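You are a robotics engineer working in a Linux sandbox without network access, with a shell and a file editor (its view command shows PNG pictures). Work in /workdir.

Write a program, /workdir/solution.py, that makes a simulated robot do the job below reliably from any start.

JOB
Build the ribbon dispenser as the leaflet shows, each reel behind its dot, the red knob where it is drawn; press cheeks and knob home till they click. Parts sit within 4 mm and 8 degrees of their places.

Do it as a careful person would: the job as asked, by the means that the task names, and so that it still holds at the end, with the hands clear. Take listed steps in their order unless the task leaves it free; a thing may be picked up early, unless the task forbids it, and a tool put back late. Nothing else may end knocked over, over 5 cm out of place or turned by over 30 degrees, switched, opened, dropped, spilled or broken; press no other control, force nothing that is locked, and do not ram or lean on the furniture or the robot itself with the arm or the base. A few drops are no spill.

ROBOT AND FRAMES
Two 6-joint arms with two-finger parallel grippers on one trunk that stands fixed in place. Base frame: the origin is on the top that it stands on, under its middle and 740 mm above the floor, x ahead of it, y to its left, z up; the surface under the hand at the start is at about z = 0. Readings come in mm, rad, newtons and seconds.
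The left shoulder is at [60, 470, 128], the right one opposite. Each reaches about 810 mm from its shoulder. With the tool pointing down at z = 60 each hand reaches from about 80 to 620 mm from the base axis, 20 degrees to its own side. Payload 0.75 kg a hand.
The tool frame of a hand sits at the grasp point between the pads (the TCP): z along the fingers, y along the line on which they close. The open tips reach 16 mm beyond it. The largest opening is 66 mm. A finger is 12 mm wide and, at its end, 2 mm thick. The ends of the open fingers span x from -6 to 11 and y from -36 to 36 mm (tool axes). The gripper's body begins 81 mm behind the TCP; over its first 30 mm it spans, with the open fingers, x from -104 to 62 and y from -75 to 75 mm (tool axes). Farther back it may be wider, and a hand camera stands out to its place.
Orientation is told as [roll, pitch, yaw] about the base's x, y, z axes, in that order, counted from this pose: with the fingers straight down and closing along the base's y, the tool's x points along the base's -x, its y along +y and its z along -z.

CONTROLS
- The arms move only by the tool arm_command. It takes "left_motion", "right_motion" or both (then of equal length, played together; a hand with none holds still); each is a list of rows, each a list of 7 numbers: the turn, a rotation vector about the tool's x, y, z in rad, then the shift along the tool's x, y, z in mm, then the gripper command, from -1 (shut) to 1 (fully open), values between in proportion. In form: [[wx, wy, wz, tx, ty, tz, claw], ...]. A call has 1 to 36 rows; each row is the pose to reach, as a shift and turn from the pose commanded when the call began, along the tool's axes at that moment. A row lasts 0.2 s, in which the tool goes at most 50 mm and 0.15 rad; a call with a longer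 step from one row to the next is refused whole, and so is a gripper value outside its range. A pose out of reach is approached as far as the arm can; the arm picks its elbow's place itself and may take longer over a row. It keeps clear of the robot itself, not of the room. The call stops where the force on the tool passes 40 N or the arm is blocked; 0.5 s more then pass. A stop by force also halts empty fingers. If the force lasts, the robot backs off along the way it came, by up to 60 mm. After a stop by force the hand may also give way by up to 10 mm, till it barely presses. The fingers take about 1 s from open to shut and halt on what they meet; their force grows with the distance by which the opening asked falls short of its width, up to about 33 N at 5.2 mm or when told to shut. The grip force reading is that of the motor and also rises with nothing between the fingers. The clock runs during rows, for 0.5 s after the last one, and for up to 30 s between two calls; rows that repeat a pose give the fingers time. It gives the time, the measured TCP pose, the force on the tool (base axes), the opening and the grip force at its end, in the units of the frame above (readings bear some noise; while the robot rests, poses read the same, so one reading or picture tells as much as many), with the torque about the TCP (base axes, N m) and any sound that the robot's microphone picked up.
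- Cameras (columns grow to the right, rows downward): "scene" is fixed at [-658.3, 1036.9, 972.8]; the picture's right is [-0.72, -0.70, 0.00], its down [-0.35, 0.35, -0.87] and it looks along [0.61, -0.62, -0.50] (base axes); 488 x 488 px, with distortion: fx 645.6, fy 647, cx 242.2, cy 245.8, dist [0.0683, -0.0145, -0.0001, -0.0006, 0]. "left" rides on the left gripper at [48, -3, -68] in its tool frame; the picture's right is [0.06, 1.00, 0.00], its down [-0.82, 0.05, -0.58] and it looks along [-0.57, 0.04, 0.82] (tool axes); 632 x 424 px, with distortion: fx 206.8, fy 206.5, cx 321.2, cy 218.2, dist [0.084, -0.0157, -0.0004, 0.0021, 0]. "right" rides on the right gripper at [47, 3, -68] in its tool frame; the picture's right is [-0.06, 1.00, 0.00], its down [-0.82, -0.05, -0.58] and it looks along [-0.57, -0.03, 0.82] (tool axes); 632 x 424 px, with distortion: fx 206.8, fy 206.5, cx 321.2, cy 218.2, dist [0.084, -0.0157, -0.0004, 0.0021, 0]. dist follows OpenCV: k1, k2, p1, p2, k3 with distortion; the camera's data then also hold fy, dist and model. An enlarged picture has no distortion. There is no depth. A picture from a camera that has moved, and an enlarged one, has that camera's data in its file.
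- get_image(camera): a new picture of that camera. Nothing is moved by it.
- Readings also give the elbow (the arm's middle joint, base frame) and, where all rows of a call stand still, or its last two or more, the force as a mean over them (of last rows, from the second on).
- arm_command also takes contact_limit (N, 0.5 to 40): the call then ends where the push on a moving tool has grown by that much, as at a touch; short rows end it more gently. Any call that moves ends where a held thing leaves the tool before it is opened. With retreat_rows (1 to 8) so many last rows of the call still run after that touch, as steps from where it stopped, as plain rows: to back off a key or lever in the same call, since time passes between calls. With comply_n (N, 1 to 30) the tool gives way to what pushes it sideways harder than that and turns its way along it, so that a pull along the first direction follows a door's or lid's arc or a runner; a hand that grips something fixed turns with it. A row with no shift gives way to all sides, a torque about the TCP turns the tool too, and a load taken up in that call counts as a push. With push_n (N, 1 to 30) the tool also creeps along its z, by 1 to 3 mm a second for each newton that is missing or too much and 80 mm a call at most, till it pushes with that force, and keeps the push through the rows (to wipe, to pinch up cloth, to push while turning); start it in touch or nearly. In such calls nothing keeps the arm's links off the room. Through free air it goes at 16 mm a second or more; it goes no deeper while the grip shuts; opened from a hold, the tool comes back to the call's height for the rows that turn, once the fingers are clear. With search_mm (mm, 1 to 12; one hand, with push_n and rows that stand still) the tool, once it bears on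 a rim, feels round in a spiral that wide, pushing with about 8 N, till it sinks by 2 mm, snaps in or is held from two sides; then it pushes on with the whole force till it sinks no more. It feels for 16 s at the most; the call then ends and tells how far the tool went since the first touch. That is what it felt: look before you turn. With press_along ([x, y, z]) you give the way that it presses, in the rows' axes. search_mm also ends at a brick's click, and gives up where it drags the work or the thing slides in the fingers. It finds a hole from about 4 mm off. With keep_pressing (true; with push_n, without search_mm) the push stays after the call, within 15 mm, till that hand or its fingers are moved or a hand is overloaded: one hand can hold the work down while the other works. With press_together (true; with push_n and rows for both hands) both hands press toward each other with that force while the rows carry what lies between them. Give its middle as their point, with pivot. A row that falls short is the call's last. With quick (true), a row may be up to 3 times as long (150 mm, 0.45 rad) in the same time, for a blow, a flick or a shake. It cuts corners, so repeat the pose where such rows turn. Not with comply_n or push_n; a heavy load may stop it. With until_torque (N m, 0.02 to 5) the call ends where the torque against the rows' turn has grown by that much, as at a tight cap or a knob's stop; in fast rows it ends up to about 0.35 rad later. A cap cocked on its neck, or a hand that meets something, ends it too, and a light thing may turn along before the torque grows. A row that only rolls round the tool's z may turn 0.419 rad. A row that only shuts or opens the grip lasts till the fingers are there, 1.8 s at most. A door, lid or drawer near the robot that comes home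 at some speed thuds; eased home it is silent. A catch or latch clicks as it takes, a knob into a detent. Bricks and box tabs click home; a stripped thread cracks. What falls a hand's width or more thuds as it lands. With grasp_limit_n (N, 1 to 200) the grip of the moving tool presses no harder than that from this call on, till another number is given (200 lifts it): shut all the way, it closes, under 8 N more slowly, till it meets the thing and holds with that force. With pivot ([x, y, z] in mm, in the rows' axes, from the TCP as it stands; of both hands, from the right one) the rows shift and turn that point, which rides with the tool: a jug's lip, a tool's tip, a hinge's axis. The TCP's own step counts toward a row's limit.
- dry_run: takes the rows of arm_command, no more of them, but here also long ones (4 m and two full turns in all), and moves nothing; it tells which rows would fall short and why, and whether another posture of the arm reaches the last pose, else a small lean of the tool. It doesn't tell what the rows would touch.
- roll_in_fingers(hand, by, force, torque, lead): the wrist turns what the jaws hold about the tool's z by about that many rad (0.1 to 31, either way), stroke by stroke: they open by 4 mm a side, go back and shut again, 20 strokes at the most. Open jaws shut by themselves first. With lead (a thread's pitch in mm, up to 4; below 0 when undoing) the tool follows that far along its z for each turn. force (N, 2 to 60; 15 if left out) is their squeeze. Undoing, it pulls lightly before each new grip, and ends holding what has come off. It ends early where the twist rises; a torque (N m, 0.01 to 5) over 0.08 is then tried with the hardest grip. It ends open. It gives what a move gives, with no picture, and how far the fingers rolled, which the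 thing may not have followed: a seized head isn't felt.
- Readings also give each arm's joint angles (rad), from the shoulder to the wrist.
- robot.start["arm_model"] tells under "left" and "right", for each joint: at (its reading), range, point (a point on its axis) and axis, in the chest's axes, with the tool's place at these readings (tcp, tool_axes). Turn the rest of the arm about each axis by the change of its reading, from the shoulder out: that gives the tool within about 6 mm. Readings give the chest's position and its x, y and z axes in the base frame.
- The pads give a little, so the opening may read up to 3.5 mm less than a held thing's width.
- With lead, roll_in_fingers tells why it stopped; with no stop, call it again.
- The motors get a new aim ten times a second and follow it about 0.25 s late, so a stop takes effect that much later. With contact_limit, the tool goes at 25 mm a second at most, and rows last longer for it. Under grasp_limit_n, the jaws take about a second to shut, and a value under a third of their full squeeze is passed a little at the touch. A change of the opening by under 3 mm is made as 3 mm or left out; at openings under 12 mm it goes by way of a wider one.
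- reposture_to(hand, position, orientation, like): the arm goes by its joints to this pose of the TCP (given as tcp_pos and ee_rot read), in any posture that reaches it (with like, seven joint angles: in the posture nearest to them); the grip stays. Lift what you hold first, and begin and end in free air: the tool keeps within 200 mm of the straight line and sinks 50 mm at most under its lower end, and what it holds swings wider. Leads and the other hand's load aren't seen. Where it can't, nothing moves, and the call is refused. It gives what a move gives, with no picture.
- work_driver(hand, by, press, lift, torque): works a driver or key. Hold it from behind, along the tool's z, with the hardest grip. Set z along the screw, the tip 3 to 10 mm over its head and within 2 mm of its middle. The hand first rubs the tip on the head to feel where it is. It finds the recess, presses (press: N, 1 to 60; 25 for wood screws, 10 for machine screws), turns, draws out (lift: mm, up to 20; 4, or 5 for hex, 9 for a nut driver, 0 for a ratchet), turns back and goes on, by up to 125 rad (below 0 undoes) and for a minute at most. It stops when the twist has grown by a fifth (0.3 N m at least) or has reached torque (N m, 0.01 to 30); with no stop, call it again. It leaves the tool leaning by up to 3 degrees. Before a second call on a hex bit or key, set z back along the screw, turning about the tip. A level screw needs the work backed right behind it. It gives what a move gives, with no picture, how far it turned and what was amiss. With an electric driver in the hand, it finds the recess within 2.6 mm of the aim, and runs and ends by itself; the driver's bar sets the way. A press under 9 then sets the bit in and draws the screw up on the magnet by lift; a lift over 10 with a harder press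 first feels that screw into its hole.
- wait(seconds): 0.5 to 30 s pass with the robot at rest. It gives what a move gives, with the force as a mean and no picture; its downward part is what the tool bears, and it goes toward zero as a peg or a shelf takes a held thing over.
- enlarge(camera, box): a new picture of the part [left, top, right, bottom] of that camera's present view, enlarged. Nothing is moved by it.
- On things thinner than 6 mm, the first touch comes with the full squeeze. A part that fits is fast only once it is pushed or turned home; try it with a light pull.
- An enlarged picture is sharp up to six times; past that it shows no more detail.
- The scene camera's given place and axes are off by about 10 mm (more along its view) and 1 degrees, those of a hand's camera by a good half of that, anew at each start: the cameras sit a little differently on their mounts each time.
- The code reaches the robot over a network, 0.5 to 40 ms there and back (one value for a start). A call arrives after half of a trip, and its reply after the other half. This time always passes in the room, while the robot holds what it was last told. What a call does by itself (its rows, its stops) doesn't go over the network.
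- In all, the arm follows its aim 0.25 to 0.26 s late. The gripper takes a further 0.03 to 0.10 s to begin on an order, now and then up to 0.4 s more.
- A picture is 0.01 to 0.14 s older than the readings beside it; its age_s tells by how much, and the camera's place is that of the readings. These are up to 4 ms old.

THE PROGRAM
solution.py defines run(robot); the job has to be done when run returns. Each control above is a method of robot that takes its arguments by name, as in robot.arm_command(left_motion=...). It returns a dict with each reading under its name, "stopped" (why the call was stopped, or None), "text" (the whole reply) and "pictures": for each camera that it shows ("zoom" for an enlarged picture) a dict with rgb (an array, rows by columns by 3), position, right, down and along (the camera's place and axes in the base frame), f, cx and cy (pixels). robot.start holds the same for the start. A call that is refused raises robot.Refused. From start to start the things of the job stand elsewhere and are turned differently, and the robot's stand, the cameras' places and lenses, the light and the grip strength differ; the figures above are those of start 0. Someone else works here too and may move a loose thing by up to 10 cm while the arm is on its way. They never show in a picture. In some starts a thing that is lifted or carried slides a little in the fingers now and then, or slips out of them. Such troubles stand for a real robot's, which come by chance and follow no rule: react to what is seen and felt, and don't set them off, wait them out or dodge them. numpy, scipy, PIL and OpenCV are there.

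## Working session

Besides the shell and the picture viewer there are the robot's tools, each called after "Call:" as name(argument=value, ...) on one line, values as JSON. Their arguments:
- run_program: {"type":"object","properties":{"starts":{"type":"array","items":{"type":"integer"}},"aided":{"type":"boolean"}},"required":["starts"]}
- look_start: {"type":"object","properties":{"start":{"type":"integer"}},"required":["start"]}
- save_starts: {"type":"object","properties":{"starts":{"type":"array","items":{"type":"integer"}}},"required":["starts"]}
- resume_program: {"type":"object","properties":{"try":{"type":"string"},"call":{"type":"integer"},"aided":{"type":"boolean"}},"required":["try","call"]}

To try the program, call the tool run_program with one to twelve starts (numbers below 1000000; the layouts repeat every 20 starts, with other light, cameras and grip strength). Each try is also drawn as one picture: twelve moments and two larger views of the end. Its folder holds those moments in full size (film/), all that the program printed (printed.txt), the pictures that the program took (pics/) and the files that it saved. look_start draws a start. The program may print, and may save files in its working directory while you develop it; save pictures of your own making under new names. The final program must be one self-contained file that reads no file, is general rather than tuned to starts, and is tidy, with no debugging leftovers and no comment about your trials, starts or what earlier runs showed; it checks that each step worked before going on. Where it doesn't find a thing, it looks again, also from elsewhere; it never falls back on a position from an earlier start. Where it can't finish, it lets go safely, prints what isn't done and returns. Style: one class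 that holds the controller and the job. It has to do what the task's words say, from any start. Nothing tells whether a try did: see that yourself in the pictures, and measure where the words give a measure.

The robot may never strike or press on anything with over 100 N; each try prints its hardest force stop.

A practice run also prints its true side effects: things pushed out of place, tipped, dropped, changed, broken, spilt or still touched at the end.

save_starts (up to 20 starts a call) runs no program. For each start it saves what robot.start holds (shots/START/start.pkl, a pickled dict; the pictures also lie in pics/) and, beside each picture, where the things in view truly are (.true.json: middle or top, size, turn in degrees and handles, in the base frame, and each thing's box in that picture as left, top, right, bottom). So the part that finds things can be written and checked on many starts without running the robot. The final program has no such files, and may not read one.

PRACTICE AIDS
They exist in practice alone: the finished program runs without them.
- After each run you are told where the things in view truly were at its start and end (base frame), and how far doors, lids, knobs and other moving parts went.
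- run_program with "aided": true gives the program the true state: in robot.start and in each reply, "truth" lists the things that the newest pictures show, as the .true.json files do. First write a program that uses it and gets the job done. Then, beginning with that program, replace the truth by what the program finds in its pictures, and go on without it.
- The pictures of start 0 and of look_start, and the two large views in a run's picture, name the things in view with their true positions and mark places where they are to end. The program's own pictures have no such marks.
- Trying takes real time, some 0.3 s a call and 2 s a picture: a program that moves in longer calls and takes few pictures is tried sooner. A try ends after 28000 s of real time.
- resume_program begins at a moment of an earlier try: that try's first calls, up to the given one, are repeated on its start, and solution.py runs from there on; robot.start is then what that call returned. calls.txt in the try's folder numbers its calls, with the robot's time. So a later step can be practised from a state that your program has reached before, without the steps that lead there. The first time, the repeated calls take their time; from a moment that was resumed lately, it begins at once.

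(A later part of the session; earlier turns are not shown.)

```bash
cd /workdir/dev; cat fit.py shapes.py
```

```text
from geom import *
#<<
# ---------------------------------------------------------------- shapes
# A shape is a set of edge samples (place, tangent, outward side, expected colour step outward in
# Lab, weight), of round barrels along its z whose outline depends on the view, and of convex
# solids that hide what lies behind them.

ANY_STEP = (0.0, 0.0, 0.0)
DARKER, LIGHTER = (-1.0, 0.0, 0.0), (1.0, 0.0, 0.0)


def samples(points, tangent, outward, step=ANY_STEP, weight=1.0):
    points = np.atleast_2d(points)
    columns = [np.broadcast_to(np.asarray(c, float), points.shape) for c in (tangent, outward, step)]
    return np.hstack([points, *columns, np.full((len(points), 1), weight)])


def line(a, b, outward, step=ANY_STEP, weight=1.0, gap=3.0):
    a, b = np.array(a, float), np.array(b, float)
    n = max(2, int(np.linalg.norm(b - a) / gap))
    t = (np.arange(n)[:, None] + 0.7) / (n + 0.4)
    return samples(a + t * (b - a), unit(b - a), outward, step, weight)


def rectangle(x0, x1, y0, y1, z, step=ANY_STEP, weight=1.0, gap=3.0):
    return np.vstack([line((x0, y0, z), (x1, y0, z), -EY, step, weight, gap),
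                      line((x0, y1, z), (x1, y1, z), EY, step, weight, gap),
                      line((x0, y0, z), (x0, y1, z), -EX, step, weight, gap),
                      line((x1, y0, z), (x1, y1, z), EX, step, weight, gap)])


def arc(centre, radius, n, step=ANY_STEP, weight=1.0, u=EX, v=EY, span=2 * np.pi):
    a = (np.arange(n)[:, None] + 0.5) * span / n
    outward = np.cos(a) * u + np.sin(a) * v
    return samples(centre + radius * outward, np.cos(a) * v - np.sin(a) * u, outward, step, weight)


def solid(points, shrink=0.3):
    planes = np.unique(np.round(ConvexHull(points).equations, 5), axis=0)
    return planes + [0, 0, 0, shrink]


def block(x0, x1, y0, y1, z0, z1):
    return solid([(x, y, z) for x in (x0, x1) for y in (y0, y1) for z in (z0, z1)])


def drum(*profile):
    a = np.arange(16) * np.pi / 8
    return solid([(r * np.cos(t), r * np.sin(t), z) for z, r in profile for t in a])


def shape(edges, solids, barrels=()):
    edges = np.vstack(edges)
    return Record(edges=edges, solids=list(solids), barrels=list(barrels),
                  middle=(edges[:, :3].min(0) + edges[:, :3].max(0)) / 2)


def outline(form, eye):
    """All edge samples of a shape as seen from a point given in its own frame."""
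    parts = [form.edges]
    far = np.hypot(eye[0], eye[1])
    for z0, z1, radius, step, weight in form.barrels:
        if far > radius * 1.2:
            for side in (-1, 1):
                a = heading(eye) + side * np.arccos(radius / far)
                out = np.array([np.cos(a), np.sin(a), 0])
                parts.append(line(radius * out + z0 * EZ, radius * out + z1 * EZ, out, step, weight, 2.0))
    return np.vstack(parts)


def body(form, T, turn_sd=0.0, shift_sd=0.0, parent=None):
    """A shape at pose T (in its parent's frame), free to move by so much about and along the
    parent's axes."""
    sd = np.r_[np.broadcast_to(turn_sd, 3), np.broadcast_to(shift_sd, 3)].astype(float)
    return Record(form=form, T=T.copy(), prior=T.copy(), sd=sd, parent=parent, cov=np.diag(sd ** 2))


def world(thing):
    return thing.T if thing.parent is None else world(thing.parent) @ thing.T


def hidden(points, eye, things):
    """Which points lie behind a solid of one of the things."""
    out = np.zeros(len(points), bool)
    for thing in things:
        back = inv(world(thing))
        p, e = apply(back, points), apply(back, eye)
        for planes in thing.form.solids:
            start = p @ planes[:, :3].T + planes[:, 3]
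            end = planes[:, :3] @ e + planes[:, 3]
            t = start / np.where(np.abs(start - end) < 1e-9, 1e-9, start - end)
            enter = np.where(start > 0, np.where(end > 0, 2.0, t), 0.0).max(axis=1)
            leave = np.where((start <= 0) & (end > 0), t, 1.0).min(axis=1)
            out |= enter < leave
    return out


# ---------------------------------------------------------------- pictures

def camera_pose(picture):
    u, _, v = np.linalg.svd(np.column_stack([picture['right'], picture['down'], picture['along']]))
    return frame(picture['position'], u @ v)


def make_view(picture, camera):
    rgb = np.ascontiguousarray(picture['rgb'])
    lab = cv2.cvtColor(cv2.GaussianBlur(rgb.astype(np.float32) / 255, (0, 0), 0.8), cv2.COLOR_RGB2Lab)
    return Record(rgb=rgb, lab=lab, slopes={}, camera=camera, size=np.array(rgb.shape[1::-1]),
                  f=np.array([picture['f'], picture.get('fy', picture['f'])]),
                  centre=np.array([picture['cx'], picture['cy']]) - 0.5,
                  dist=np.array(picture.get('dist', np.zeros(5)), float))


def distort(xy, dist):
    x, y = xy[..., 0], xy[..., 1]
    r2 = np.minimum(x * x + y * y, 4.0)
    k = 1 + r2 * (dist[0] + r2 * (dist[1] + r2 * dist[4]))
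    return np.stack([x * k + 2 * dist[2] * x * y + dist[3] * (r2 + 2 * x * x),
                     y * k + 2 * dist[3] * x * y + dist[2] * (r2 + 2 * y * y)], -1)


def project(view, points):
    p = apply(inv(world(view.camera)), points)
    uv = distort(p[..., :2] / np.maximum(p[..., 2:], 1e-3), view.dist) * view.f + view.centre
    return np.where(p[..., 2:] > 5, uv, -1e4)


def rays(view, pixels):
    seen = (np.asarray(pixels, float) - view.centre) / view.f
    xy = seen.copy()
    for _ in range(12):
        xy += 0.8 * (seen - distort(xy, view.dist))
    return unit(np.concatenate([xy, np.ones_like(xy[..., :1])], -1)) @ world(view.camera)[:3, :3].T


def eye_of(view):
    return world(view.camera)[:3, 3]


def at_height(view, pixels, z):
    d, eye = rays(view, pixels), eye_of(view)
    return eye + d * (z - eye[2]) / np.minimum(d[..., 2:], -1e-3)


def inside(view, uv, margin=3):
    return np.all((uv >= margin) & (uv <= view.size - 1 - margin), axis=-1)


def colours_at(image, uv):
    uv = np.asarray(uv, np.float32)
    grid = uv.reshape(len(uv), -1, 2)
    out = cv2.remap(image, grid[..., 0], grid[..., 1], cv2.INTER_LINEAR, borderMode=cv2.BORDER_REPLICATE)
    return out.reshape(*uv.shape[:-1], -1)


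# ---------------------------------------------------------------- fitting shapes to pictures

def visible_edges(view, thing, others):
    T, eye = world(thing), eye_of(view)
    rows = outline(thing.form, apply(inv(T), eye))
    points = apply(T, rows[:, :3])
    uv = project(view, points)
    along = project(view, points + 0.2 * rows[:, 3:6] @ T[:3, :3].T) - uv
    scale = view.f[0] / np.linalg.norm(points - eye, axis=1)
    keep = inside(view, uv, 4) & (np.linalg.norm(along, axis=1) > 0.03 * scale)
    keep[keep] = ~hidden(points[keep], eye, [thing] + [o for o in others if o is not thing])
    rows, points, uv, along = rows[keep], points[keep], uv[keep], unit(along[keep])
    normal = along[:, ::-1] * [1, -1]
    outward = project(view, points + 0.2 * rows[:, 6:9] @ T[:3, :3].T) - uv
    normal *= np.where(np.sum(normal * outward, 1) < 0, -1, 1)[:, None]
    return Record(view=view, thing=thing, local=rows[:, :3], uv=uv, along=along, normal=normal,
                  step=rows[:, 9:12], weight=rows[:, 12], scale=scale[keep])


def edge_strength(edges, reach):
    """The colour step across each edge sample at every whole pixel within reach."""
    k = np.arange(-reach - 2, reach + 3)
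    spread = np.clip(edges.scale * 0.6, 1.0, 3.0)[:, None, None, None]
    uv = (edges.uv[:, None, None] + k[None, :, None, None] * edges.normal[:, None, None]
          + spread * np.array([-1, 0, 1])[None, None, :, None] * edges.along[:, None, None])
    profile = colours_at(edges.view.lab, uv).mean(axis=2)
    change = (profile[:, 2:] - profile[:, :-2]) / 2
    strength = np.linalg.norm(change, axis=2)
    agrees = np.einsum('nkc,nc->nk', change, edges.step) >= 0
    return strength * agrees * inside(edges.view, uv[:, 1:-1, 1], 1)


def find_candidates(edges, reach, count=5):
    """Adds the strongest colour steps near each sample: how far outward they lie, and how clear."""
    s = edge_strength(edges, reach)
    a, b, c = s[:, :-2], s[:, 1:-1], s[:, 2:]
    peak = np.where((b > a) & (b >= c) & (b > 0.5), b, 0.0)
    offset = np.arange(-reach, reach + 1) + np.clip((c - a) / np.maximum(2 * (2 * b - a - c), 1e-6), -0.5, 0.5)
    best = np.argsort(-peak, axis=1)[:, :count]
    edges.offset = np.take_along_axis(offset, best, 1)
    peak = np.take_along_axis(peak, best, 1)
    edges.clear = peak ** 2 / (peak ** 2 + 2.5 ** 2)


def lineage(thing):
    return [] if thing is None else [thing] + lineage(thing.parent)


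def misfit(edges, blur):
    """Each sample's distance to the steps near it (pixels), and how much that counts."""
    points = apply(world(edges.thing), edges.local)
    moved = np.sum((project(edges.view, points) - edges.uv) * edges.normal, 1)
    gap = edges.offset - moved[:, None]
    sd = np.hypot(blur * edges.scale, 0.6)
    belief = edges.clear * np.exp(-0.5 * (gap / sd[:, None]) ** 2)
    total = belief.sum(1)
    return points, (belief * gap).sum(1) / np.maximum(total, 1e-9), total / (total + 0.15), sd


def improve(groups, free, blur):
    """One Gauss-Newton step on the poses of all free bodies."""
    index = {id(thing): 6 * i for i, thing in enumerate(free)}
    sd = np.maximum(np.concatenate([thing.sd for thing in free]), 1e-6)
    H = np.diag(1 / sd ** 2)
    g = np.concatenate([twist_between(thing.T, thing.prior) for thing in free]) / sd ** 2
    for edges in groups:
        points, gap, trust, spread = misfit(edges, blur)
        here = project(edges.view, points)
        slope = np.stack([np.sum((project(edges.view, points + 0.05 * e) - here) * edges.normal, 1)
                          for e in np.eye(3)], 1) / 0.05
        J = np.zeros((len(points), len(g)))
        for sign, chain in ((1, lineage(edges.thing)), (-1, lineage(edges.view.camera))):
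            for thing in chain:
                if id(thing) in index:
                    axes = np.eye(3) if thing.parent is None else world(thing.parent)[:3, :3]
                    lever = np.cross(points - world(thing)[:3, 3], slope)
                    J[:, index[id(thing)]:index[id(thing)] + 6] += sign * np.hstack([lever @ axes, slope @ axes])
        w = edges.weight * trust / (2 * spread) ** 2
        H += J.T @ (J * w[:, None])
        g += J.T @ (w * gap)
    cov = np.linalg.inv(H * np.outer(sd, sd)) * np.outer(sd, sd)
    step = cov @ g
    for thing in free:
        i = index[id(thing)]
        thing.T = nudged(thing.T, step[i:i + 6])
        thing.cov = cov[i:i + 6, i:i + 6]


def fit(views, things, others=(), blurs=(3.0, 1.5, 0.7, 0.35)):
    """Moves the free bodies (things, cameras and their parents) till the shapes' edges lie on the
    pictures' edges. blurs are the misfits (mm) to allow for, stage by stage. Each thing gets
    'seen', its number of visible samples, and 'match', the share of them that found an edge."""
    chains = [b for t in list(things) + [v.camera for v in views] for b in lineage(t)]
    free = list({id(b): b for b in chains if b.sd.any()}.values())
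    groups = []
    for blur in blurs:
        groups = [visible_edges(view, thing, list(things) + list(others)) for view in views for thing in things]
        groups = [edges for edges in groups if len(edges.uv)]
        for edges in groups:
            find_candidates(edges, int(np.clip(3 * blur * edges.scale.max() + 3, 4, 60)), 8 if blur > 2 else 4)
        for _ in range(5 if free else 0):
            improve(groups, free, blur)
    for thing in things:
        trust = [misfit(edges, blurs[-1])[2] for edges in groups if edges.thing is thing]
        trust = np.concatenate(trust) if trust else np.zeros(0)
        thing.seen, thing.match = len(trust), float(np.mean(trust > 0.5)) if len(trust) else 0.0
    return groups


def edge_scores(view, edges, placed, soft):
    """How well each set of placed sample points (sets, samples, 3) lies on the picture's edges,
    blurred by about soft pixels."""
    soft = 1.4 ** round(np.log(soft) / np.log(1.4))
    if soft not in view.slopes:
        lab = cv2.GaussianBlur(view.lab, (0, 0), soft)
        view.slopes[soft] = [cv2.Sobel(lab, cv2.CV_32F, *d, scale=np.hypot(soft, 1.0) / 8) for d in ((1, 0), (0, 1))]
    uv = project(view, placed)
    gx, gy = (colours_at(slope, uv) for slope in view.slopes[soft])
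    normal, tangent = edges.normal.astype(np.float32), edges.along.astype(np.float32)
    across = gx * normal[:, :1] + gy * normal[:, 1:]
    along = gx * tangent[:, :1] + gy * tangent[:, 1:]
    strength = np.sqrt(np.einsum('tnc,tnc->tn', across, across)) - np.sqrt(np.einsum('tnc,tnc->tn', along, along))
    strength = np.maximum(strength, 0) * (np.einsum('tnc,nc->tn', across, edges.step) >= 0) * inside(view, uv, 1)
    return strength / (strength + 3.0) @ edges.weight


def grid(*spans):
    """All twists on a grid; a span is (reach, step) or None, for the three turns and three shifts."""
    ticks = [np.arange(-round(s[0] / s[1]), round(s[0] / s[1]) + 1) * s[1] if s else [0.0] for s in spans]
    return np.stack(np.meshgrid(*ticks, indexing='ij'), -1).reshape(-1, 6)


def search(view, things, mover, twists, others=(), blur=1.5):
    """Tries twists of one body (the thing, or else the camera), leaves it at the best and returns
    how well the edges lie then, from 0 to 1."""
    axes = np.eye(3) if mover.parent is None else world(mover.parent)[:3, :3]
    turns = Rotation.from_rotvec(twists[:, :3] @ axes.T).as_matrix()
    shifts, origin = twists[:, 3:] @ axes.T, world(mover)[:3, 3]
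    total, count = np.zeros(len(twists)), 25.0
    for thing in things:
        edges = visible_edges(view, thing, list(things) + list(others))
        if not len(edges.uv):
            continue
        thin = max(1, len(edges.uv) // 100)
        for name in ('local', 'normal', 'along', 'step', 'weight'):
            setattr(edges, name, getattr(edges, name)[::thin])
        points = apply(world(thing), edges.local) - origin
        if mover is view.camera:
            placed = (points - shifts[:, None]) @ turns
        else:
            placed = points @ turns.transpose(0, 2, 1) + shifts[:, None]
        total += thin * edge_scores(view, edges, placed + origin, max(0.8, blur * np.median(edges.scale) / 2))
        count += thin * edges.weight.sum()
    total *= 1 - 0.04 * np.linalg.norm(twists / np.maximum(np.abs(twists).max(0), 1e-9), axis=1)
    mover.T = nudged(mover.T, twists[np.argmax(total)])
    return total.max() / count
from fit import *
#<<
# ---------------------------------------------------------------- the parts
# The base's frame lies in the middle of its underside, x towards the knob's end, the dots at -y.

COLOURS = ('pink', 'yellow', 'teal', 'purple')
DECK, RAIL_TOP, MIDLINE, SLOT_X, SLOT_FLOOR = 20.2, 28.0, 3.5, 102.0, 8.0
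POCKET_X = (-63.0, -21.0, 21.0, 63.0)
DOTS = np.array([(x, -36.3, DECK) for x in POCKET_X])
HOLE_HEIGHT, REEL_RADIUS, ROD_LENGTH, HEAD_LENGTH, KNOB_LENGTH = 40.0, 28.0, 228.0, 20.0, 21.0


def base_shape():
    edges = [rectangle(-120, 120, -48.5, 48.5, DECK, (-1, -1, 0), gap=4)]
    solids = [block(-120, 120, -48.5, 48.5, 0, DECK)]
    for side in (-1, 1):
        edges.append(rectangle(side * SLOT_X - 5.4, side * SLOT_X + 5.4, -21.8, 28.8, DECK, LIGHTER, gap=2.6))
        y0, y1 = sorted((MIDLINE + side * 20.6, MIDLINE + side * 26.9))
        edges.append(rectangle(-77.9, 77.9, y0, y1, RAIL_TOP, weight=0.4, gap=4.4))
        solids.append(block(-77.9, 77.9, y0, y1, 20, RAIL_TOP))
    for dot, step in zip(DOTS, [(-0.5, -1, 0), (-1, 0, -1), (0, 1, 1), (0, 0, 1)]):
        edges.append(arc(dot, 7.5, 20, step, 1.5))
        for side in (-1, 1):
            x0, x1 = sorted((dot[0] + side * 12.3, dot[0] + side * 15.1))
            edges += [line((x0, -13.5, RAIL_TOP), (x0, 20.5, RAIL_TOP), -EX, DARKER, 0.3, 4.4),
                      line((x1, -13.5, RAIL_TOP), (x1, 20.5, RAIL_TOP), EX, DARKER, 0.3, 4.4)]
            solids.append(block(x0, x1, -17, 24, 20, RAIL_TOP))
    return shape(edges, solids)


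def cheek_shape():
    """Upright on its foot, its faces across x."""
    a = np.linspace(0, np.pi, 17)
    rim = [(25, 0)] + list(zip(25 * np.cos(a), 39.5 + 22.1 * np.sin(a))) + [(-25, 0), (25, 0)]
    edges = []
    for x in (-5.0, 5.0):
        edges.append(arc(np.array([x, 0, 39.7]), 5.9, 18, u=EY, v=EZ))
        edges += [line((x, *p), (x, *q), (x / 5, q[1] - p[1], p[0] - q[0]), gap=2.4) for p, q in zip(rim, rim[1:])]
    edges += [line((-5, y, 0), (5, y, 0), -EZ, gap=1.2) for y in (-25, 25)]
    return shape(edges, [solid([(x, *p) for x in (-5, 5) for p in rim], 0.15)])


def reel_shape():
    """About its middle, its axis along z."""
    edges = [arc(EZ * side * z, r, n) for side in (-1, 1) for z, r, n in ((11, 28, 48), (9.35, 28, 48), (11, 8.6, 18))]
    solids = [drum((-11, 25.5), (11, 25.5)), drum((-11, 28), (-9.35, 28)), drum((11, 28), (9.35, 28))]
    return shape(edges, solids, [(-8, 8, 25.5, ANY_STEP, 1)])


def knob_shape():
    """Its mouth at the origin, its closed end towards z."""
    edges = [arc(0 * EZ, 12, 28), arc(16.5 * EZ, 12, 28), arc(KNOB_LENGTH * EZ, 9, 24)]
    return shape(edges, [drum((0, 12), (16.5, 12), (KNOB_LENGTH, 9))], [(1, 15, 12, ANY_STEP, 1)])


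def rod_shape():
    """The shoulder of its head at the origin, its tip towards z."""
    edges = [arc(0 * EZ, 11, 28), arc((2 - HEAD_LENGTH) * EZ, 11, 28), arc(-HEAD_LENGTH * EZ, 9, 24),
             arc(ROD_LENGTH * EZ, 2.5, 10), arc((ROD_LENGTH - 4) * EZ, 5, 12)]
    solids = [drum((0, 11), (2 - HEAD_LENGTH, 11), (-HEAD_LENGTH, 9)),
              drum((0, 5), (ROD_LENGTH - 4, 5), (ROD_LENGTH, 2.5))]
    return shape(edges, solids, [(-16, -1, 11, ANY_STEP, 1), (2, ROD_LENGTH - 5, 5, ANY_STEP, 0.5)])


def finger_shapes():
    """One finger in tool axes, its pad at y = 0: its outline, and the room that it hides."""
    back, front, outer = np.array([-1.2, 0, 16]), np.array([8.7, 0, 16]), np.array([8.7, 1.5, 16])
    edges = [line(back, front, EZ, LIGHTER, 2, 1.1), line(back, (-14.2, 3.5, -20.8), -EX, LIGHTER, 1, 1.5),
             line(outer, (14.4, 13.3, -11.6), EX + EY, LIGHTER, 1, 1.1)]
    wedge = [(x, y, 17) for x in (-2, 9.7) for y in (-0.3, 2.5)]
    wedge += [(-28, 4, -60), (26, 0, -60), (-28, 35, -60), (26, 37, -60)]
    knuckle = [(x, y, z) for x in (0, 28) for y in (1, 26) for z in (-36, -70)]
    return shape(edges, []), shape(edges, [solid(wedge, 0), solid(knuckle, 0)])


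BASE, CHEEK, REEL, KNOB, ROD = base_shape(), cheek_shape(), reel_shape(), knob_shape(), rod_shape()
FINGER_OUTLINE, FINGER = finger_shapes()
HOLDER = Record(solids=[block(5, 11, -25, 25, 0, 11), block(-11, -5, -25, 25, 0, 11)])


def fingers(form, width, hand):
    return [body(form, np.diag([1.0, side, 1, 1]) @ frame((0, width / 2, 0)), parent=hand) for side in (1, -1)]
```

```bash
cd /workdir/dev; cat find.py grips.py
```

```text
from shapes import *
from kin import *
#<<
# ---------------------------------------------------------------- finding things by colour

LEAFLET_X = 520.0                                         # the work area ends here, ahead of the robot

# Hue from, hue to (degrees), least chroma, least and most lightness.
TINTS = {'pink': (332, 385, 14, 40, 100), 'yellow': (70, 112, 36, 45, 100), 'teal': (175, 245, 8, 22, 100),
         'purple': (280, 332, 15, 12, 100), 'red': (5, 41, 36, 12, 75), 'beech': (64, 100, 14, 38, 100),
         'brown': (30, 66, 10, 5, 68)}


def tinted(lab, name):
    low, high, chroma, dark, light = TINTS[name]
    hue = (np.degrees(np.arctan2(lab[..., 2], lab[..., 1])) - low) % 360
    return ((hue < high - low) & (np.hypot(lab[..., 1], lab[..., 2]) > chroma)
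            & (lab[..., 0] > dark) & (lab[..., 0] <= light))


def patches(view, mask, z, least, most):
    """The middles, at height z, of the mask's patches that show between least and most mm^2."""
    count, _, stats, middles = cv2.connectedComponentsWithStats(mask.astype(np.uint8))
    places = at_height(view, middles[1:], z)
    reach = (places - eye_of(view)) @ world(view.camera)[:3, 2]
    area = stats[1:, cv2.CC_STAT_AREA] * (reach / view.f[0]) ** 2
    keep = (area > least) & (area < most) & (stats[1:, cv2.CC_STAT_AREA] > 5) & (np.hypot(*places[:, :2].T) < 750)
    return places[keep][np.argsort(-area[keep])]


def base_guesses(view):
    """Poses of the base that put its dots on coloured spots of the picture, the best first."""
    spots = [patches(view, tinted(view.lab, name), DECK, 35, 450) for name in COLOURS]
    guesses = []
    for i, j in ((0, 3), (0, 2), (1, 3), (0, 1), (1, 2), (2, 3)):
        for a in spots[i]:
            for b in spots[j]:
                pitch = (b - a) / (j - i)
                if not 31 < np.linalg.norm(pitch) < 54:
                    continue
                hits = sum(np.any(np.linalg.norm(spots[k] - a - (k - i) * pitch, axis=1) < 7) for k in range(4))
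                T = flat(0, 0, 0, heading(pitch))
                T = shifted(T, (a + b) / 2 - apply(T, (DOTS[i] + DOTS[j]) / 2))
                middle, eye = (a + b) / 2, eye_of(view)
                T = shifted(T, (middle - eye) * (42 / np.linalg.norm(pitch) - 1))
                if all(np.linalg.norm(T[:3, 3] - other[:3, 3]) > 25 for _, other in guesses):
                    guesses.append((hits, T))
    return [T for _, T in sorted(guesses, key=lambda guess: -guess[0])]


def fit_base(view, guess, others, slack):
    """The base near a guess, where the camera may be turned by slack (rad) from where it is thought."""
    best = None
    leans = (0.0,) if slack < 2 * DEG else (0.0, -slack, slack)
    for lean in leans:
        base = body(BASE, guess, slack + np.array([0, 0, 3 * DEG]), (15, 15, 1 + 250 * slack))
        base.T = guess @ frame(DOTS[0]) @ frame(axes=turn(EX * lean)) @ frame(-DOTS[0])
        fit([view], [base], others, (4, 2.5, 1.5, 0.7, 0.35))
        if best is None or base.match > best.match:
            best = base
        if best.match > 0.85:
            break
    return best


def silhouette(view, thing):
    """Which pixels a thing covers."""
    uv = project(view, apply(world(thing), thing.form.edges[:, :3]))
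    mask = np.zeros(view.lab.shape[:2], np.uint8)
    cv2.fillConvexPoly(mask, cv2.convexHull(np.clip(uv, -2000, 2000).round().astype(np.int32)), 1)
    return mask > 0


def tint_share(view, thing, tint, others):
    """The share of the thing's visible middle that has its tint."""
    points = thing.form.edges[:, :3]
    core = thing.form.middle + (points - thing.form.middle) * (0.8 if thing.form is not ROD else [0.5, 0.5, 0.95])
    if thing.form is ROD:
        core = np.vstack([core, np.linspace(0, ROD_LENGTH - 5, 60)[:, None] * EZ])
    core = apply(world(thing), core)
    uv = project(view, core)
    keep = inside(view, uv) & ~hidden(core, eye_of(view), others)
    return float(tinted(colours_at(view.lab, uv[keep]), tint).mean()) if keep.sum() > 8 else 0.0


def stances(form):
    """The ways in which a part may rest on a level top: its pose at the origin, and the turns to try."""
    lying, half = turn(EY * 90 * DEG), np.arange(0, 180, 15) * DEG
    whole = np.r_[half, half + np.pi]
    if form is CHEEK:
        return [(frame(), half), (frame((-30, 0, 5), lying), whole)]
    if form is REEL:
        return [(frame(REEL_RADIUS * EZ, lying), half), (frame(11 * EZ), [0.0])]
    return [(frame(), [0.0]), (frame(KNOB_LENGTH * EZ, turn(EX * np.pi)), [0.0]),
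            (frame((-KNOB_LENGTH / 2, 0, 12), lying), whole[::2]),
            (frame(5 * EZ, turn(EY * 25 * DEG)), whole[::2])]


def hulls(mask, least):
    """The convex hulls of a mask's patches of more than so many pixels."""
    out = np.zeros(mask.shape, np.uint8)
    for contour in cv2.findContours(mask.astype(np.uint8), cv2.RETR_EXTERNAL, cv2.CHAIN_APPROX_SIMPLE)[0]:
        if cv2.contourArea(contour) > least:
            cv2.fillConvexPoly(out, cv2.convexHull(contour), 1)
    return out > 0


def opened(mask, size):
    size = int(size) | 1
    return cv2.morphologyEx(mask.astype(np.uint8), cv2.MORPH_OPEN, np.ones((size, size), np.uint8)) > 0


def seeds(view, part, known):
    """Places in front of the leaflet where a part may be, by its colour, leaving out things that are known."""
    light, per_mm = view.lab[..., 0], view.f[0] / eye_of(view)[2]
    coarse = np.stack(np.meshgrid(*[np.arange(4, n, 8) for n in view.size]), -1)
    near = cv2.resize(at_height(view, coarse, 0)[..., 0].clip(-1e3, 1e3), view.lab.shape[1::-1]) < LEAFLET_X
    mask = tinted(view.lab, part.tint)
    for thing in known:
        mask &= ~silhouette(view, thing)
    masks, wood = [mask], tinted(view.lab, 'beech') & near
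    if part.form is CHEEK and mask.any():
        grounds = [hulls(opened(m, 5 * per_mm), (70 * per_mm) ** 2) for m in (wood, near & (view.lab[..., 1] < -6))]
        masks = [mask & ground for ground in grounds] + [mask & (light < np.median(light[mask]) - 8)]
    elif part.tint == 'yellow' and wood.any():
        tone = np.hypot(view.lab[..., 1], view.lab[..., 2]) + np.degrees(np.arctan2(view.lab[..., 2], view.lab[..., 1]))
        masks = [mask & (tone > np.median(tone[wood]) + more) for more in (30, 18, 8)] + [mask]
    least, most = (120, 1300) if part.form is KNOB else (150, 6000)
    height = 36 if part.form is REEL else part.form.middle[2] + 6
    places = []
    for mask in masks:
        for place in patches(view, opened(mask, 4 * per_mm), height, least, most):
            if place[0] < LEAFLET_X and all(np.linalg.norm(place - other) > 20 for other in places):
                places.append(place)
    return places


def refine(views, part, T, others, turn_sd=3 * DEG, shift_sd=4.0, blurs=(2, 1.2, 0.7, 0.35), parent=None):
    """Fits a part near a pose. Its 'merit' tells how well edges and colour agree, from 0 to 1."""
    thing = body(part.form, T, turn_sd, shift_sd, parent)
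    if part.form is CHEEK and parent is None and T[2, 2] > 0.9:
        others = others + [body(HOLDER, np.eye(4), parent=thing)]
    fit(views, [thing], others, blurs)
    thing.tint = tint_share(views[0], thing, part.tint, others)
    thing.merit = thing.match * min(1.0, 0.3 + thing.tint * 1.4) * thing.seen / (thing.seen + 4)
    return thing


def locate(view, part, seed, others, reach=20.0):
    """The best fit of a part, resting in any way, near the line of sight through a point."""
    tries, pixel = [], project(view, seed)
    shifts = grid(None, None, None, (reach, 2), (reach, 2), None)
    for stance, yaws in stances(part.form):
        for top in (0.0, 8.0):
            middle = apply(stance, part.form.middle)
            x, y, _ = at_height(view, pixel, top + middle[2])
            for yaw in yaws:
                thing = body(part.form, flat(x, y, top, yaw) @ frame(-middle * [1, 1, 0]) @ stance)
                tries.append((search(view, [thing], thing, shifts, others, 2.5), thing.T))
    tries.sort(key=lambda t: -t[0])
    fits = [refine([view], part, T, others, np.array([3, 3, 8]) * DEG, (6, 6, 3)) for _, T in tries[:6]]
    return max(fits, key=lambda thing: thing.merit)


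def locate_rod(view, part, others, sweep):
    """Fits of the rod on or along a long patch of light wood, turned from it by up to sweep."""
    mask = opened(tinted(view.lab, 'beech'), 3).astype(np.uint8)
    tries = []
    for contour in cv2.findContours(mask, cv2.RETR_EXTERNAL, cv2.CHAIN_APPROX_SIMPLE)[0]:
        rim = at_height(view, contour[:, 0], 8.0)[:, :2]
        (x, y), sides, angle = cv2.minAreaRect(rim.astype(np.float32))
        if not 150 < max(sides) < 450 or np.hypot(x, y) > 700:
            continue
        along = (angle + 90 * (sides[1] > sides[0])) * DEG
        for yaw in along + np.arange(-sweep, sweep + 0.01, 10 * DEG):
            for end in (0, np.pi):
                for z, dip in ((27.0, 0.0), (8.0, 1.5 * DEG), (16.0, 1.5 * DEG)):
                    pivot = body(None, flat(x, y, z, yaw + end))
                    seat = frame(axes=turn(EY * (90 * DEG + dip))) @ frame(-ROD.middle)
                    thing = body(ROD, seat, parent=body(None, np.eye(4), parent=pivot))
                    across = min(min(sides) / 2 + 6, 75)
                    twists = grid(None, None, (4.5 * DEG, 1.5 * DEG), (30, 5), (across, 2.5), None)
                    tries.append((search(view, [thing], thing.parent, twists, others, 3.0), world(thing)))
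    fits = []
    for _, T in sorted(tries, key=lambda t: -t[0])[:6]:
        thing = body(ROD, np.eye(4), parent=body(None, T))
        search(view, [thing], thing, grid(None, None, None, (2, 1), (2, 1), (45, 1.5)), others)
        fits.append(refine([view], part, world(thing), others, 1.5 * DEG, 3.0))
    return sorted(fits, key=lambda thing: -thing.merit)
from find import *
#<<
# ---------------------------------------------------------------- ways to hold the parts

PAD_X = 3.0


def grip(point, closing, approach, width, cost=0.0, depth=16.0):
    """A hold, in the part's frame, with the fingertips so deep past a point."""
    axes = np.column_stack([np.cross(closing, approach), closing, approach])
    return Record(T=frame(point - axes @ [PAD_X, 0, 16 - depth], axes), width=width, cost=cost)


def slant(straight, aside, degrees):
    return straight * np.cos(degrees * DEG) + aside * np.sin(degrees * DEG)


def grips(form):
    if form is CHEEK:
        return ([grip(33 * EZ, EY, slant(-EZ, EX, p), 50, 0, 12) for p in (-40, -25, -12, 12, 25, 40)]
                + [grip(48 * EZ, EX, slant(-EZ, EY, p), 10, 2) for p in range(-40, 41, 20)]
                + [grip(31 * EZ, EY, slant(-EZ, EX, p), 50, 4, 0) for p in (-50, -40, 40, 50)])
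    if form is REEL:
        return [grip(19 * EX, EZ, -EX, 22)]
    if form is ROD:
        return [grip(-HEAD_LENGTH / 2 * EZ, -EY, slant(-EX, EZ, p), 22, abs(p - 20) / 20, 12) for p in (10, 20, 30)]
    return [grip(11 * EZ, EY, slant(-EZ, EX, p), 24, 0, 5) for p in (-60, -45, -35, -15, 0, 15, 35, 45, 60)]


def likenesses(form):
    """The turns that leave a part looking as it did."""
    spins = [frame(axes=turn(EZ * a * DEG)) for a in range(0, 360, 180 if form is CHEEK else 10)]
    return spins + [S @ frame(axes=turn(EX * np.pi)) for S in spins] * (form is REEL)


def finger_points(opening):
    """Points on the outside of both fingers, in tool axes."""
    points = []
    for back in (0, 6, 12, 20, 28, 38, 50, 64, 80):
        for x in np.linspace(-1.5 - 0.35 * back, 9 + 0.21 * back, 3):
            points += [(x, side * (opening / 2 + y), 16 - back) for side in (-1, 1) for y in (0, 2 + 0.42 * back)]
    return np.array(points)


def clearance(points, things):
    """How far the nearest of some points is from the things."""
    least = np.inf
    for thing in things:
        local = apply(inv(world(thing)), points)
        for planes in thing.form.solids:
            least = min(least, (local @ planes[:, :3].T + planes[:, 3]).max(axis=1).min())
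    return least
```

```bash
cd /workdir/dev; cat ctl.py
```

```text
from grips import *
#<<
# ---------------------------------------------------------------- the robot and the job

SIGHT = unit([-0.14, 0, 1])                               # the clearest line of sight, in tool axes
HAND_POINTS = np.array([(x, y, z) for x in (-35, 15, 62) for y in range(-75, 76, 25) for z in (-81, -111)]
                       + [(x, y, z) for x, z in ((-104, -100), (-104, -150), (-70, -90), (58, -62), (38, -62))
                          for y in (-25, 0, 25)] + [(0, 0, -200)], float)
STIFFNESS = np.array([100.0, 280, 280, 60, 80, 20])       # of the joints, N m / rad
TRUNK_ROOM, CARRY_HEIGHT, OPEN, TURNING_X = 120.0, 140.0, 66.0, 212.0


class Setback(Exception):
    """A step did not go as it should."""


def new_part(name, form, tint, seat):
    """A part: its seat on the base, its pose T while it lies loose and known, and whether it is done."""
    return Record(name=name, form=form, tint=tint, seat=seat, T=None, done=False)


def on_axle(x):
    return frame((x, MIDLINE, SLOT_FLOOR + HOLE_HEIGHT), turn(EY * 90 * DEG))


def read_pose(reply, name):
    return frame(reply[name + '_tcp_pos'], tool_axes(*reply[name + '_ee_rot'][::-1]))


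class Dispenser:
    """Drives both arms and builds the ribbon dispenser."""

    def __init__(self, robot):
        self.robot = robot
        start = robot.start
        chest = frame(start['chest position'], np.array(start['chest axes']).T)
        self.arms = []
        for name, side in (('left', 1), ('right', -1)):
            chain, read = arm_chain(start['arm_model'][name], chest), read_pose(start, name)
            mount = inv(read) @ camera_pose(start['pictures'][name])
            self.arms.append(Record(name=name, side=side, chain=chain, true=chain, errors=np.zeros(18), aim=read,
                                    bias=np.zeros(6), opening=OPEN, mount=mount, lens=mount, held=None,
                                    wide=make_view(start['pictures'][name], None)))
        self.left, self.right = self.arms
        self.clicks = 0
        self.note(start)
        self.sightings, self.rests = [], []
        self.base = None
        self.cheeks = [new_part(end + ' cheek', CHEEK, 'brown', frame((x, MIDLINE, SLOT_FLOOR)))
                       for end, x in (('pink', -SLOT_X), ('purple', SLOT_X))]
        self.reels = [new_part(colour + ' reel', REEL, colour, on_axle(x)) for colour, x in zip(COLOURS, POCKET_X)]
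        self.rod = new_part('rod', ROD, 'beech', on_axle(-SLOT_X - 5))
        self.knob = new_part('knob', KNOB, 'red', on_axle(SLOT_X + 6))
        self.parts = self.cheeks + self.reels + [self.rod, self.knob]

    # ------------------------------------------------------------ moving

    def note(self, reply):
        for arm in self.arms:
            angles = np.array(reply[arm.name + '_joint angles'])[JOINTS]
            arm.q = joints_for(arm.chain, read_pose(reply, arm.name), angles, bounded=False)[0]
            arm.width = reply[arm.name + '_width']
            arm.force = np.array(reply[arm.name + '_ft_force'], float)
        self.clicks += any(word in reply['text'].partition('heard')[2] for word in ('snap', 'click'))
        self.reply = reply

    def hand(self, arm):
        return forward(arm.true, arm.q)[0]

    def play(self, *courses, **options):
        """Plays (arm, joint aims) courses of equal length. Returns whether they ran to their end."""
        for first in range(0, len(courses[0][1]), 36):
            motions = {}
            for arm, course in courses:
                back, rows = inv(arm.aim), []
                for q in course[first:first + 36]:
                    arm.aim = forward(arm.chain, q)[0]
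                    step = back @ arm.aim
                    rows.append([*turn_of(step).tolist(), *step[:3, 3].tolist(), arm.opening / 33 - 1])
                motions[arm.name + '_motion'] = rows
            self.note(self.robot.arm_command(**motions, **options))
            short = 'out of reach' in self.reply['text']
            if self.reply['stopped'] or short:
                for arm, _ in courses:
                    arm.aim, arm.goal = read_pose(self.reply, arm.name), arm.q
                return False
        return True

    def follow(self, arm, path, rest=2, **options):
        """Leads the arm along joint angles, aiming past each by most of the joints' friction."""
        reach = np.linalg.norm((forward(arm.true, path[-1])[0][:3, 3] - arm.true.points[0])[:2])
        friction = np.array([3.0, 0.02 * reach, 5.0, 0.5, 0.0, 3.5]) / 1000
        course, sense, turned = [], np.zeros(6), arm.q.copy()
        for q in path:
            moved = np.abs(q - turned) > 8e-4
            sense, turned = np.where(moved, np.sign(q - turned), sense), np.where(moved, q, turned)
            course.append(q + arm.bias + friction * sense)
        arm.goal = path[-1]
        return self.play((arm, course + [course[-1]] * rest + [path[-1] + arm.bias]), **options)

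    def path(self, arm, q0, q1, step):
        """Joint angles that take the tool along a straight line, step mm a row, easing in and out."""
        a, b = forward(arm.true, q0)[0], forward(arm.true, q1)[0]
        length = max(np.linalg.norm(b[:3, 3] - a[:3, 3]), 330 * np.abs(q1 - q0).max(),
                     330 * np.linalg.norm(twist_between(a, b)[:3]))
        count = int(np.ceil(1.3 * length / step + 0.01))
        t = np.arange(1, count + 1) / count
        path = []
        for share in 0.55 * t + 0.45 * t * t * (3 - 2 * t):
            q = q0 + share * (q1 - q0)
            T = frame(a[:3, 3] + share * (b[:3, 3] - a[:3, 3]), forward(arm.true, q)[0][:3, :3])
            path.append(joints_for(arm.true, T, q)[0])
        return path[:-1] + [q1]

    def move(self, arm, *poses, step=20.0, **options):
        """Moves the tool straight to each pose in turn, in the posture that it has."""
        path = [arm.q]
        for T in poses:
            path += self.path(arm, path[-1], joints_for(arm.true, T, path[-1])[0], step)
        return self.follow(arm, path[1:], **options)

    def travel(self, arm, T, height=CARRY_HEIGHT):
        """Moves the tool up, across and down to a pose."""
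        here, goal = self.hand(arm), posture_for(arm.true, T)[0]
        stops = [goal]
        if np.linalg.norm((T - here)[:2, 3]) > 30 or np.abs(goal - arm.q).max() > 0.4:
            stops = [self.raised(arm, arm.q, height), self.raised(arm, goal, height), goal]
        path = [arm.q]
        for q in stops:
            if np.abs(q - path[-1]).max() > 1e-3 or q is goal:
                path += self.path(arm, path[-1], q, 28.0)
        if not self.follow(arm, path[1:]):
            raise Setback('the %s arm was stopped on its way' % arm.name)

    def raised(self, arm, q, height):
        """Joint angles with the tool lifted to a height, and drawn in as far as that needs."""
        T = forward(arm.true, q)[0]
        if T[2, 3] >= height:
            return q
        inward = unit((arm.true.points[0] - T[:3, 3]) * [1, 1, 0])
        for back in range(0, 90, 10):
            lifted, miss = joints_for(arm.true, shifted(T, (height - T[2, 3]) * EZ + back * inward), q)
            if miss < 1:
                break
        return lifted

    def settle(self, arm, T, within=1.2, tries=6):
        """Corrects the aim till the readings put the tool at a pose. Returns the miss that is left."""
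        goal = joints_for(arm.true, T, arm.q)[0]
        for _ in range(tries):
            if np.abs(arm.goal - goal).max() < 1e-3:
                arm.bias = np.clip(arm.bias + 0.6 * np.clip(goal - arm.q, -0.015, 0.015), -0.04, 0.04)
            if self.miss(arm, T) < within:
                break
            self.follow(arm, self.path(arm, arm.q, goal, 10.0))
        return self.miss(arm, T)

    def miss(self, arm, T):
        return float(np.linalg.norm(twist_between(self.hand(arm), T) * [60, 60, 60, 1, 1, 1]))

    def still(self, arm, rows):
        return arm, [joints_for(arm.chain, arm.aim, arm.q, bounded=False)[0]] * rows

    def open_to(self, arm, opening, **options):
        arm.opening = float(opening)
        self.play(self.still(arm, 2), **options)

    def along(self, arm, way):
        """A true direction, as the arm's own controls count it in its tool's axes."""
        ahead = joints_for(arm.true, shifted(self.hand(arm), 5 * way), arm.q, bounded=False)[0]
        return unit((inv(forward(arm.chain, arm.q)[0]) @ forward(arm.chain, ahead)[0])[:3, 3]).tolist()

    def reset_aim(self, arm):
        """Makes the commanded pose known again, after a call that has shifted it."""
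        pose = [list(self.reply[arm.name + key]) for key in ('_tcp_pos', '_ee_rot', '_joint angles')]
        arm.aim, arm.goal = read_pose(self.reply, arm.name), np.zeros(6)
        self.note(self.robot.reposture_to(hand=arm.name, position=pose[0], orientation=pose[1], like=pose[2]))

    def lean(self, *pushes):
        """For each (arm, pose, force) the aim goes to the pose and on by what makes that force."""
        courses = []
        for arm, T, force in pushes:
            goal = joints_for(arm.true, T, arm.q)[0]
            torque = forward(arm.true, goal)[1][3:].T @ force / 1000
            first = self.still(arm, 1)[1][0]
            last = goal + arm.bias + torque / STIFFNESS
            courses.append((arm, [first + share * (last - first) for share in (0.25, 0.5, 0.75, 1, 1, 1)]))
            arm.goal = np.zeros(6)
        return self.play(*courses)

    def strain(self, arm, T, floor=12.0):
        """How awkward a tool pose is for an arm: 0 if easy, infinite if it is not to be had."""
        q, miss = posture_for(arm.true, T)
        points = apply(T, HAND_POINTS)
        wrist = points[-1]
        forearm = wrist + 150 * unit((arm.true.points[0] - wrist) * [1, 1, 0])
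        room = min(np.hypot(*points[:-1, :2].T).min(), np.hypot(*wrist[:2]) - 45, np.hypot(*forearm[:2]) - 30)
        if miss > 0.5 or room < TRUNK_ROOM or points[:, 2].min() < floor:
            return np.inf
        return (max(0.0, 1.0 - q[2]) * 3 + max(0.0, 0.6 - abs(q[4])) * 4 + max(0.0, q[4] - 1.6) * 4
                + max(0.0, abs(q[5]) - 2.5) * 3 + max(0.0, TRUNK_ROOM + 25 - room) / 25)

    def park(self, arm):
        T = frame((230, arm.side * 400, 210), tool_axes(0, -10 * DEG))
        if np.linalg.norm((T - self.hand(arm))[:3, 3]) > 40:
            self.travel(arm, T)

    def other(self, arm):
        return self.right if arm is self.left else self.left

    # ------------------------------------------------------------ seeing

    def look(self, arm, points=None, margin=12.0):
        """A picture from the hand's camera, enlarged to the given points and a margin (mm) round them."""
        if points is None:
            picture = self.robot.get_image(camera=arm.name)['pictures'][arm.name]
        else:
            wide = arm.wide
            wide.camera = body(None, self.hand(arm) @ arm.lens)
            around = np.reshape(points, (-1, 1, 3)) + margin * np.vstack([np.eye(3), -np.eye(3)])
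            uv = np.clip(project(wide, around.reshape(-1, 3)), 0, wide.size)
            half = wide.size / 2 * np.clip((np.ptp(uv, axis=0) / wide.size).max(), 1 / 6, 0.98)
            middle = np.clip((uv.min(0) + uv.max(0)) / 2, half, wide.size - half)
            box = np.r_[middle - half, middle + half].tolist()
            picture = self.robot.enlarge(camera=arm.name, box=box)['pictures']['zoom']
        arm.q = joints_for(arm.chain, camera_pose(picture) @ inv(arm.mount), arm.q, bounded=False)[0]
        hand = body(None, self.hand(arm))
        view = make_view(picture, body(None, arm.lens, parent=hand))
        view.arm, view.q, view.hand, view.fingers = arm, arm.q, hand, fingers(FINGER, arm.width, hand)
        return view

    def viewpoint(self, arm, target, distance, axes):
        """The tool pose with these axes from which the camera sees a point well."""
        return frame(np.asarray(target, float) - axes @ (arm.lens[:3, 3] + distance * SIGHT), axes)

    def outward(self, arm, target, swing=0.0, pitch=0.0, roll=0.0):
        """Tool axes that face from the arm's shoulder to a point, swung, pitched and rolled (degrees)."""
        yaw = heading(np.asarray(target) - arm.true.points[0])
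        return turn(EZ * yaw) @ turn(EY * -pitch * DEG + EX * roll * DEG) @ tool_axes(swing * DEG)

    def locate_lens(self, arm):
        """Finds where the camera truly sits on the hand, from the open fingers in its picture."""
        view = self.look(arm, apply(self.hand(arm), [(0, y, z) for y in (-40, 40) for z in (20, -15)]), 8)
        view.camera = body(None, arm.mount, 0.6 * DEG, 6)
        pair = fingers(FINGER_OUTLINE, arm.width, None)
        search(view, pair, view.camera, grid(None, None, None, (14, 1.5), (12, 1.5), (16, 2)))
        fit([view], pair, blurs=(2, 1, 0.5, 0.25))
        if min(finger.match for finger in pair) < 0.7:
            return False
        arm.lens = view.camera.T
        return True

    def views_of_base(self, arm):
        return sum(s.arm is arm for s in self.sightings)

    def base_points(self):
        return apply(self.base, [(x, y, DECK) for x in (-120, 120) for y in (-48, 48)])

    def fitted(self, base):
        return [body(part.form, base @ part.seat) for part in self.parts if part.done]

    def in_hands(self):
        return [body(arm.held.part.form, self.hand(arm) @ arm.held.T) for arm in self.arms if arm.held]

    def sight_base(self, arm, wide=False):
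        """Looks for the base from where the arm is; a good sighting also teaches the arm's errors."""
        count = self.views_of_base(arm)
        slack = (5.0, 3.0, 2.0)[count] * DEG if count < 3 else 0.6 * DEG
        view = self.look(arm, None if wide or self.base is None else self.base_points(), 10 + 500 * slack)
        guesses = base_guesses(view)[:3]
        if self.base is not None and count >= 3:
            guesses.insert(0, self.base)
        for guess in guesses:
            hiding = view.fingers + self.fitted(guess) + self.in_hands()
            base = fit_base(view, guess, hiding, slack)
            if base.match > 0.68 and base.seen > 150 or guess is self.base and base.match > 0.8 and base.seen > 60:
                break
        else:
            return False
        level = flat(*base.T[:2, 3], 0, heading(base.T[:3, 0]))
        if not self.rests or self.rests[-1] is None:
            self.rests[-1:] = [level]
        elif np.linalg.norm(twist_between(level, self.rests[-1]) * [0, 0, 200, 1, 1, 0]) > 3 + 600 * slack:
            self.rests.append(level)
        relative = inv(view.hand.T) @ base.T
        weight = np.linalg.inv(base.cov + np.diag(np.r_[[0.1 * DEG] * 3, [0.4] * 3] ** 2))
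        self.sightings.append(Record(arm=arm, q=view.q, relative=relative, weight=weight,
                                     rest=len(self.rests) - 1, tried=False))
        calibrate(self.arms, self.sightings, self.rests)
        self.base = forward(arm.true, view.q)[0] @ relative
        return True

    def base_touched(self):
        if self.rests[-1] is not None:
            self.rests.append(None)

    def find_base(self, arm=None):
        """Finds the base: where it was, and else all over the table."""
        if self.base is not None:
            arm = arm or min(self.arms, key=lambda a: np.linalg.norm((self.hand(a) - self.base)[:2, 3]))
            if np.linalg.norm((self.hand(arm) - self.base)[:2, 3]) < 150 and self.sight_base(arm):
                return arm
            self.park(self.other(arm))
            for pitch, swing in ((10, 0), (25, 40), (25, -40), (40, 0)):
                T = self.viewpoint(arm, self.base[:3, 3], 290, self.outward(arm, self.base[:3, 3], swing, pitch))
                if self.strain(arm, T) < np.inf:
                    self.travel(arm, T)
                    if self.sight_base(arm) or self.sight_base(arm, wide=True):
                        return arm
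        for x, y, swing in ((250, 60, 0), (250, 220, 0), (300, 60, 50), (220, 100, -50), (380, 200, 0)):
            for arm in self.arms[::-1]:
                target = (x, arm.side * y, 0)
                T = self.viewpoint(arm, target, 350, self.outward(arm, target, swing * arm.side, 15))
                if self.strain(arm, T) < np.inf and not arm.held:
                    self.park(self.other(arm))
                    self.travel(arm, T)
                    if self.sight_base(arm, wide=True):
                        return arm
        raise Setback('the base is not to be seen')

    def learn_arm(self, arm, wanted=6):
        """Looks at the base from several sides, to learn how far the arm is from its readings."""
        self.park(self.other(arm))
        for distance, swing, pitch, roll in ((270, 0, 15, 0), (250, 60, 15, 15), (220, 90, 0, -15), (250, -60, 15, -15),
                                             (220, -90, 5, 15), (230, 0, 38, 0), (280, 30, 30, 20), (280, -30, 30, -20),
                                             (300, 70, 35, 0), (300, -70, 35, 0), (330, 0, 45, 0)):
            if self.views_of_base(arm) >= wanted:
                break
            middle = self.base[:3, 3] + DECK * EZ
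            T = self.viewpoint(arm, middle, distance, self.outward(arm, middle, swing, pitch, roll))
            if self.strain(arm, T) < np.inf:
                self.travel(arm, T)
                if not self.sight_base(arm):
                    self.sight_base(arm, wide=True)

    def get_ready(self):
        for arm in sorted(self.arms, key=lambda a: -a.side * self.hand(a)[1, 3]):
            self.park(arm)
        for arm in self.arms:
            for yaw, x in ((0, 300), (-50, 260), (40, 300), (-90, 240)):
                self.travel(arm, frame((x, arm.side * 330, 190), tool_axes(arm.side * yaw * DEG)))
                if self.locate_lens(arm):
                    break
        self.learn_arm(self.find_base())

    # ------------------------------------------------------------ the base

    def shift_base(self, goal):
        """Carries the base, by its rails, to a pose on the table."""
        for _ in range(6):
            arm = self.find_base()
            if np.linalg.norm(twist_between(self.base, goal) * [0, 0, 150, 1, 1, 0]) < 12:
                return
            level = flat(*self.base[:2, 3], 0, heading(self.base[:3, 0]))
            halfway = flat(TURNING_X, np.clip(level[1, 3], -20, 20), 0, heading(goal[:3, 0]))
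            plans = [(2 * (end is halfway) + max(self.strain(arm, shifted(T @ grasp, 15 * EZ)) for T in (level, end)),
                      arm, grasp, end) for arm in self.arms for end in (goal, halfway)
                     for grasp in (frame((0, MIDLINE, DECK + 17.5), tool_axes(yaw)) for yaw in (0, np.pi))]
            cost, arm, grasp, end = min(plans, key=lambda plan: plan[0])
            if cost == np.inf:
                raise Setback('the base is out of reach')
            self.learn_arm(arm)
            self.carry_base(arm, grasp, end)
        raise Setback('the base could not be put in its place')

    def carry_base(self, arm, grasp, end):
        self.open_to(arm, OPEN)
        before = self.base
        self.travel(arm, self.hover(arm, self.base @ grasp, 70))
        if not self.sight_base(arm) or np.linalg.norm((self.base - before)[:3, 3]) > 15:
            return
        grip = self.base @ grasp
        self.move(arm, shifted(grip, 14 * EZ))
        self.settle(arm, shifted(grip, 14 * EZ))
        self.move(arm, grip, step=8)
        self.settle(arm, grip, 1.5, 2)
        self.base_touched()
        self.open_to(arm, 0)
        if 48 < arm.width < 57:
            lifted, above = shifted(grip, 16 * EZ), shifted(end @ grasp, 16 * EZ)
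            first, last = joints_for(arm.true, lifted, arm.q)[0], posture_for(arm.true, above)[0]
            stops = [first, last]
            if abs(wrap(heading(end[:3, 0]) - heading(self.base[:3, 0]))) > 12 * DEG:
                stops[1:1] = [joints_for(arm.true, shifted(T, (TURNING_X - T[0, 3]) * EX), q)[0]
                              for T, q in ((lifted, first), (above, last))]
            path = [arm.q]
            for q in stops:
                path += self.path(arm, path[-1], q, 20)
            self.follow(arm, path[1:])
            self.settle(arm, above, 2)
            self.move(arm, end @ grasp, step=5)
            self.base = self.hand(arm) @ inv(grasp)
        self.open_to(arm, OPEN)
        self.move(arm, self.hover(arm, self.hand(arm), 70))

    def hover(self, arm, T, height):
        """A pose so much above T, drawn in as far as the arm needs."""
        q = self.raised(arm, posture_for(arm.true, T)[0], T[2, 3] + height)
        return forward(arm.true, q)[0]
```

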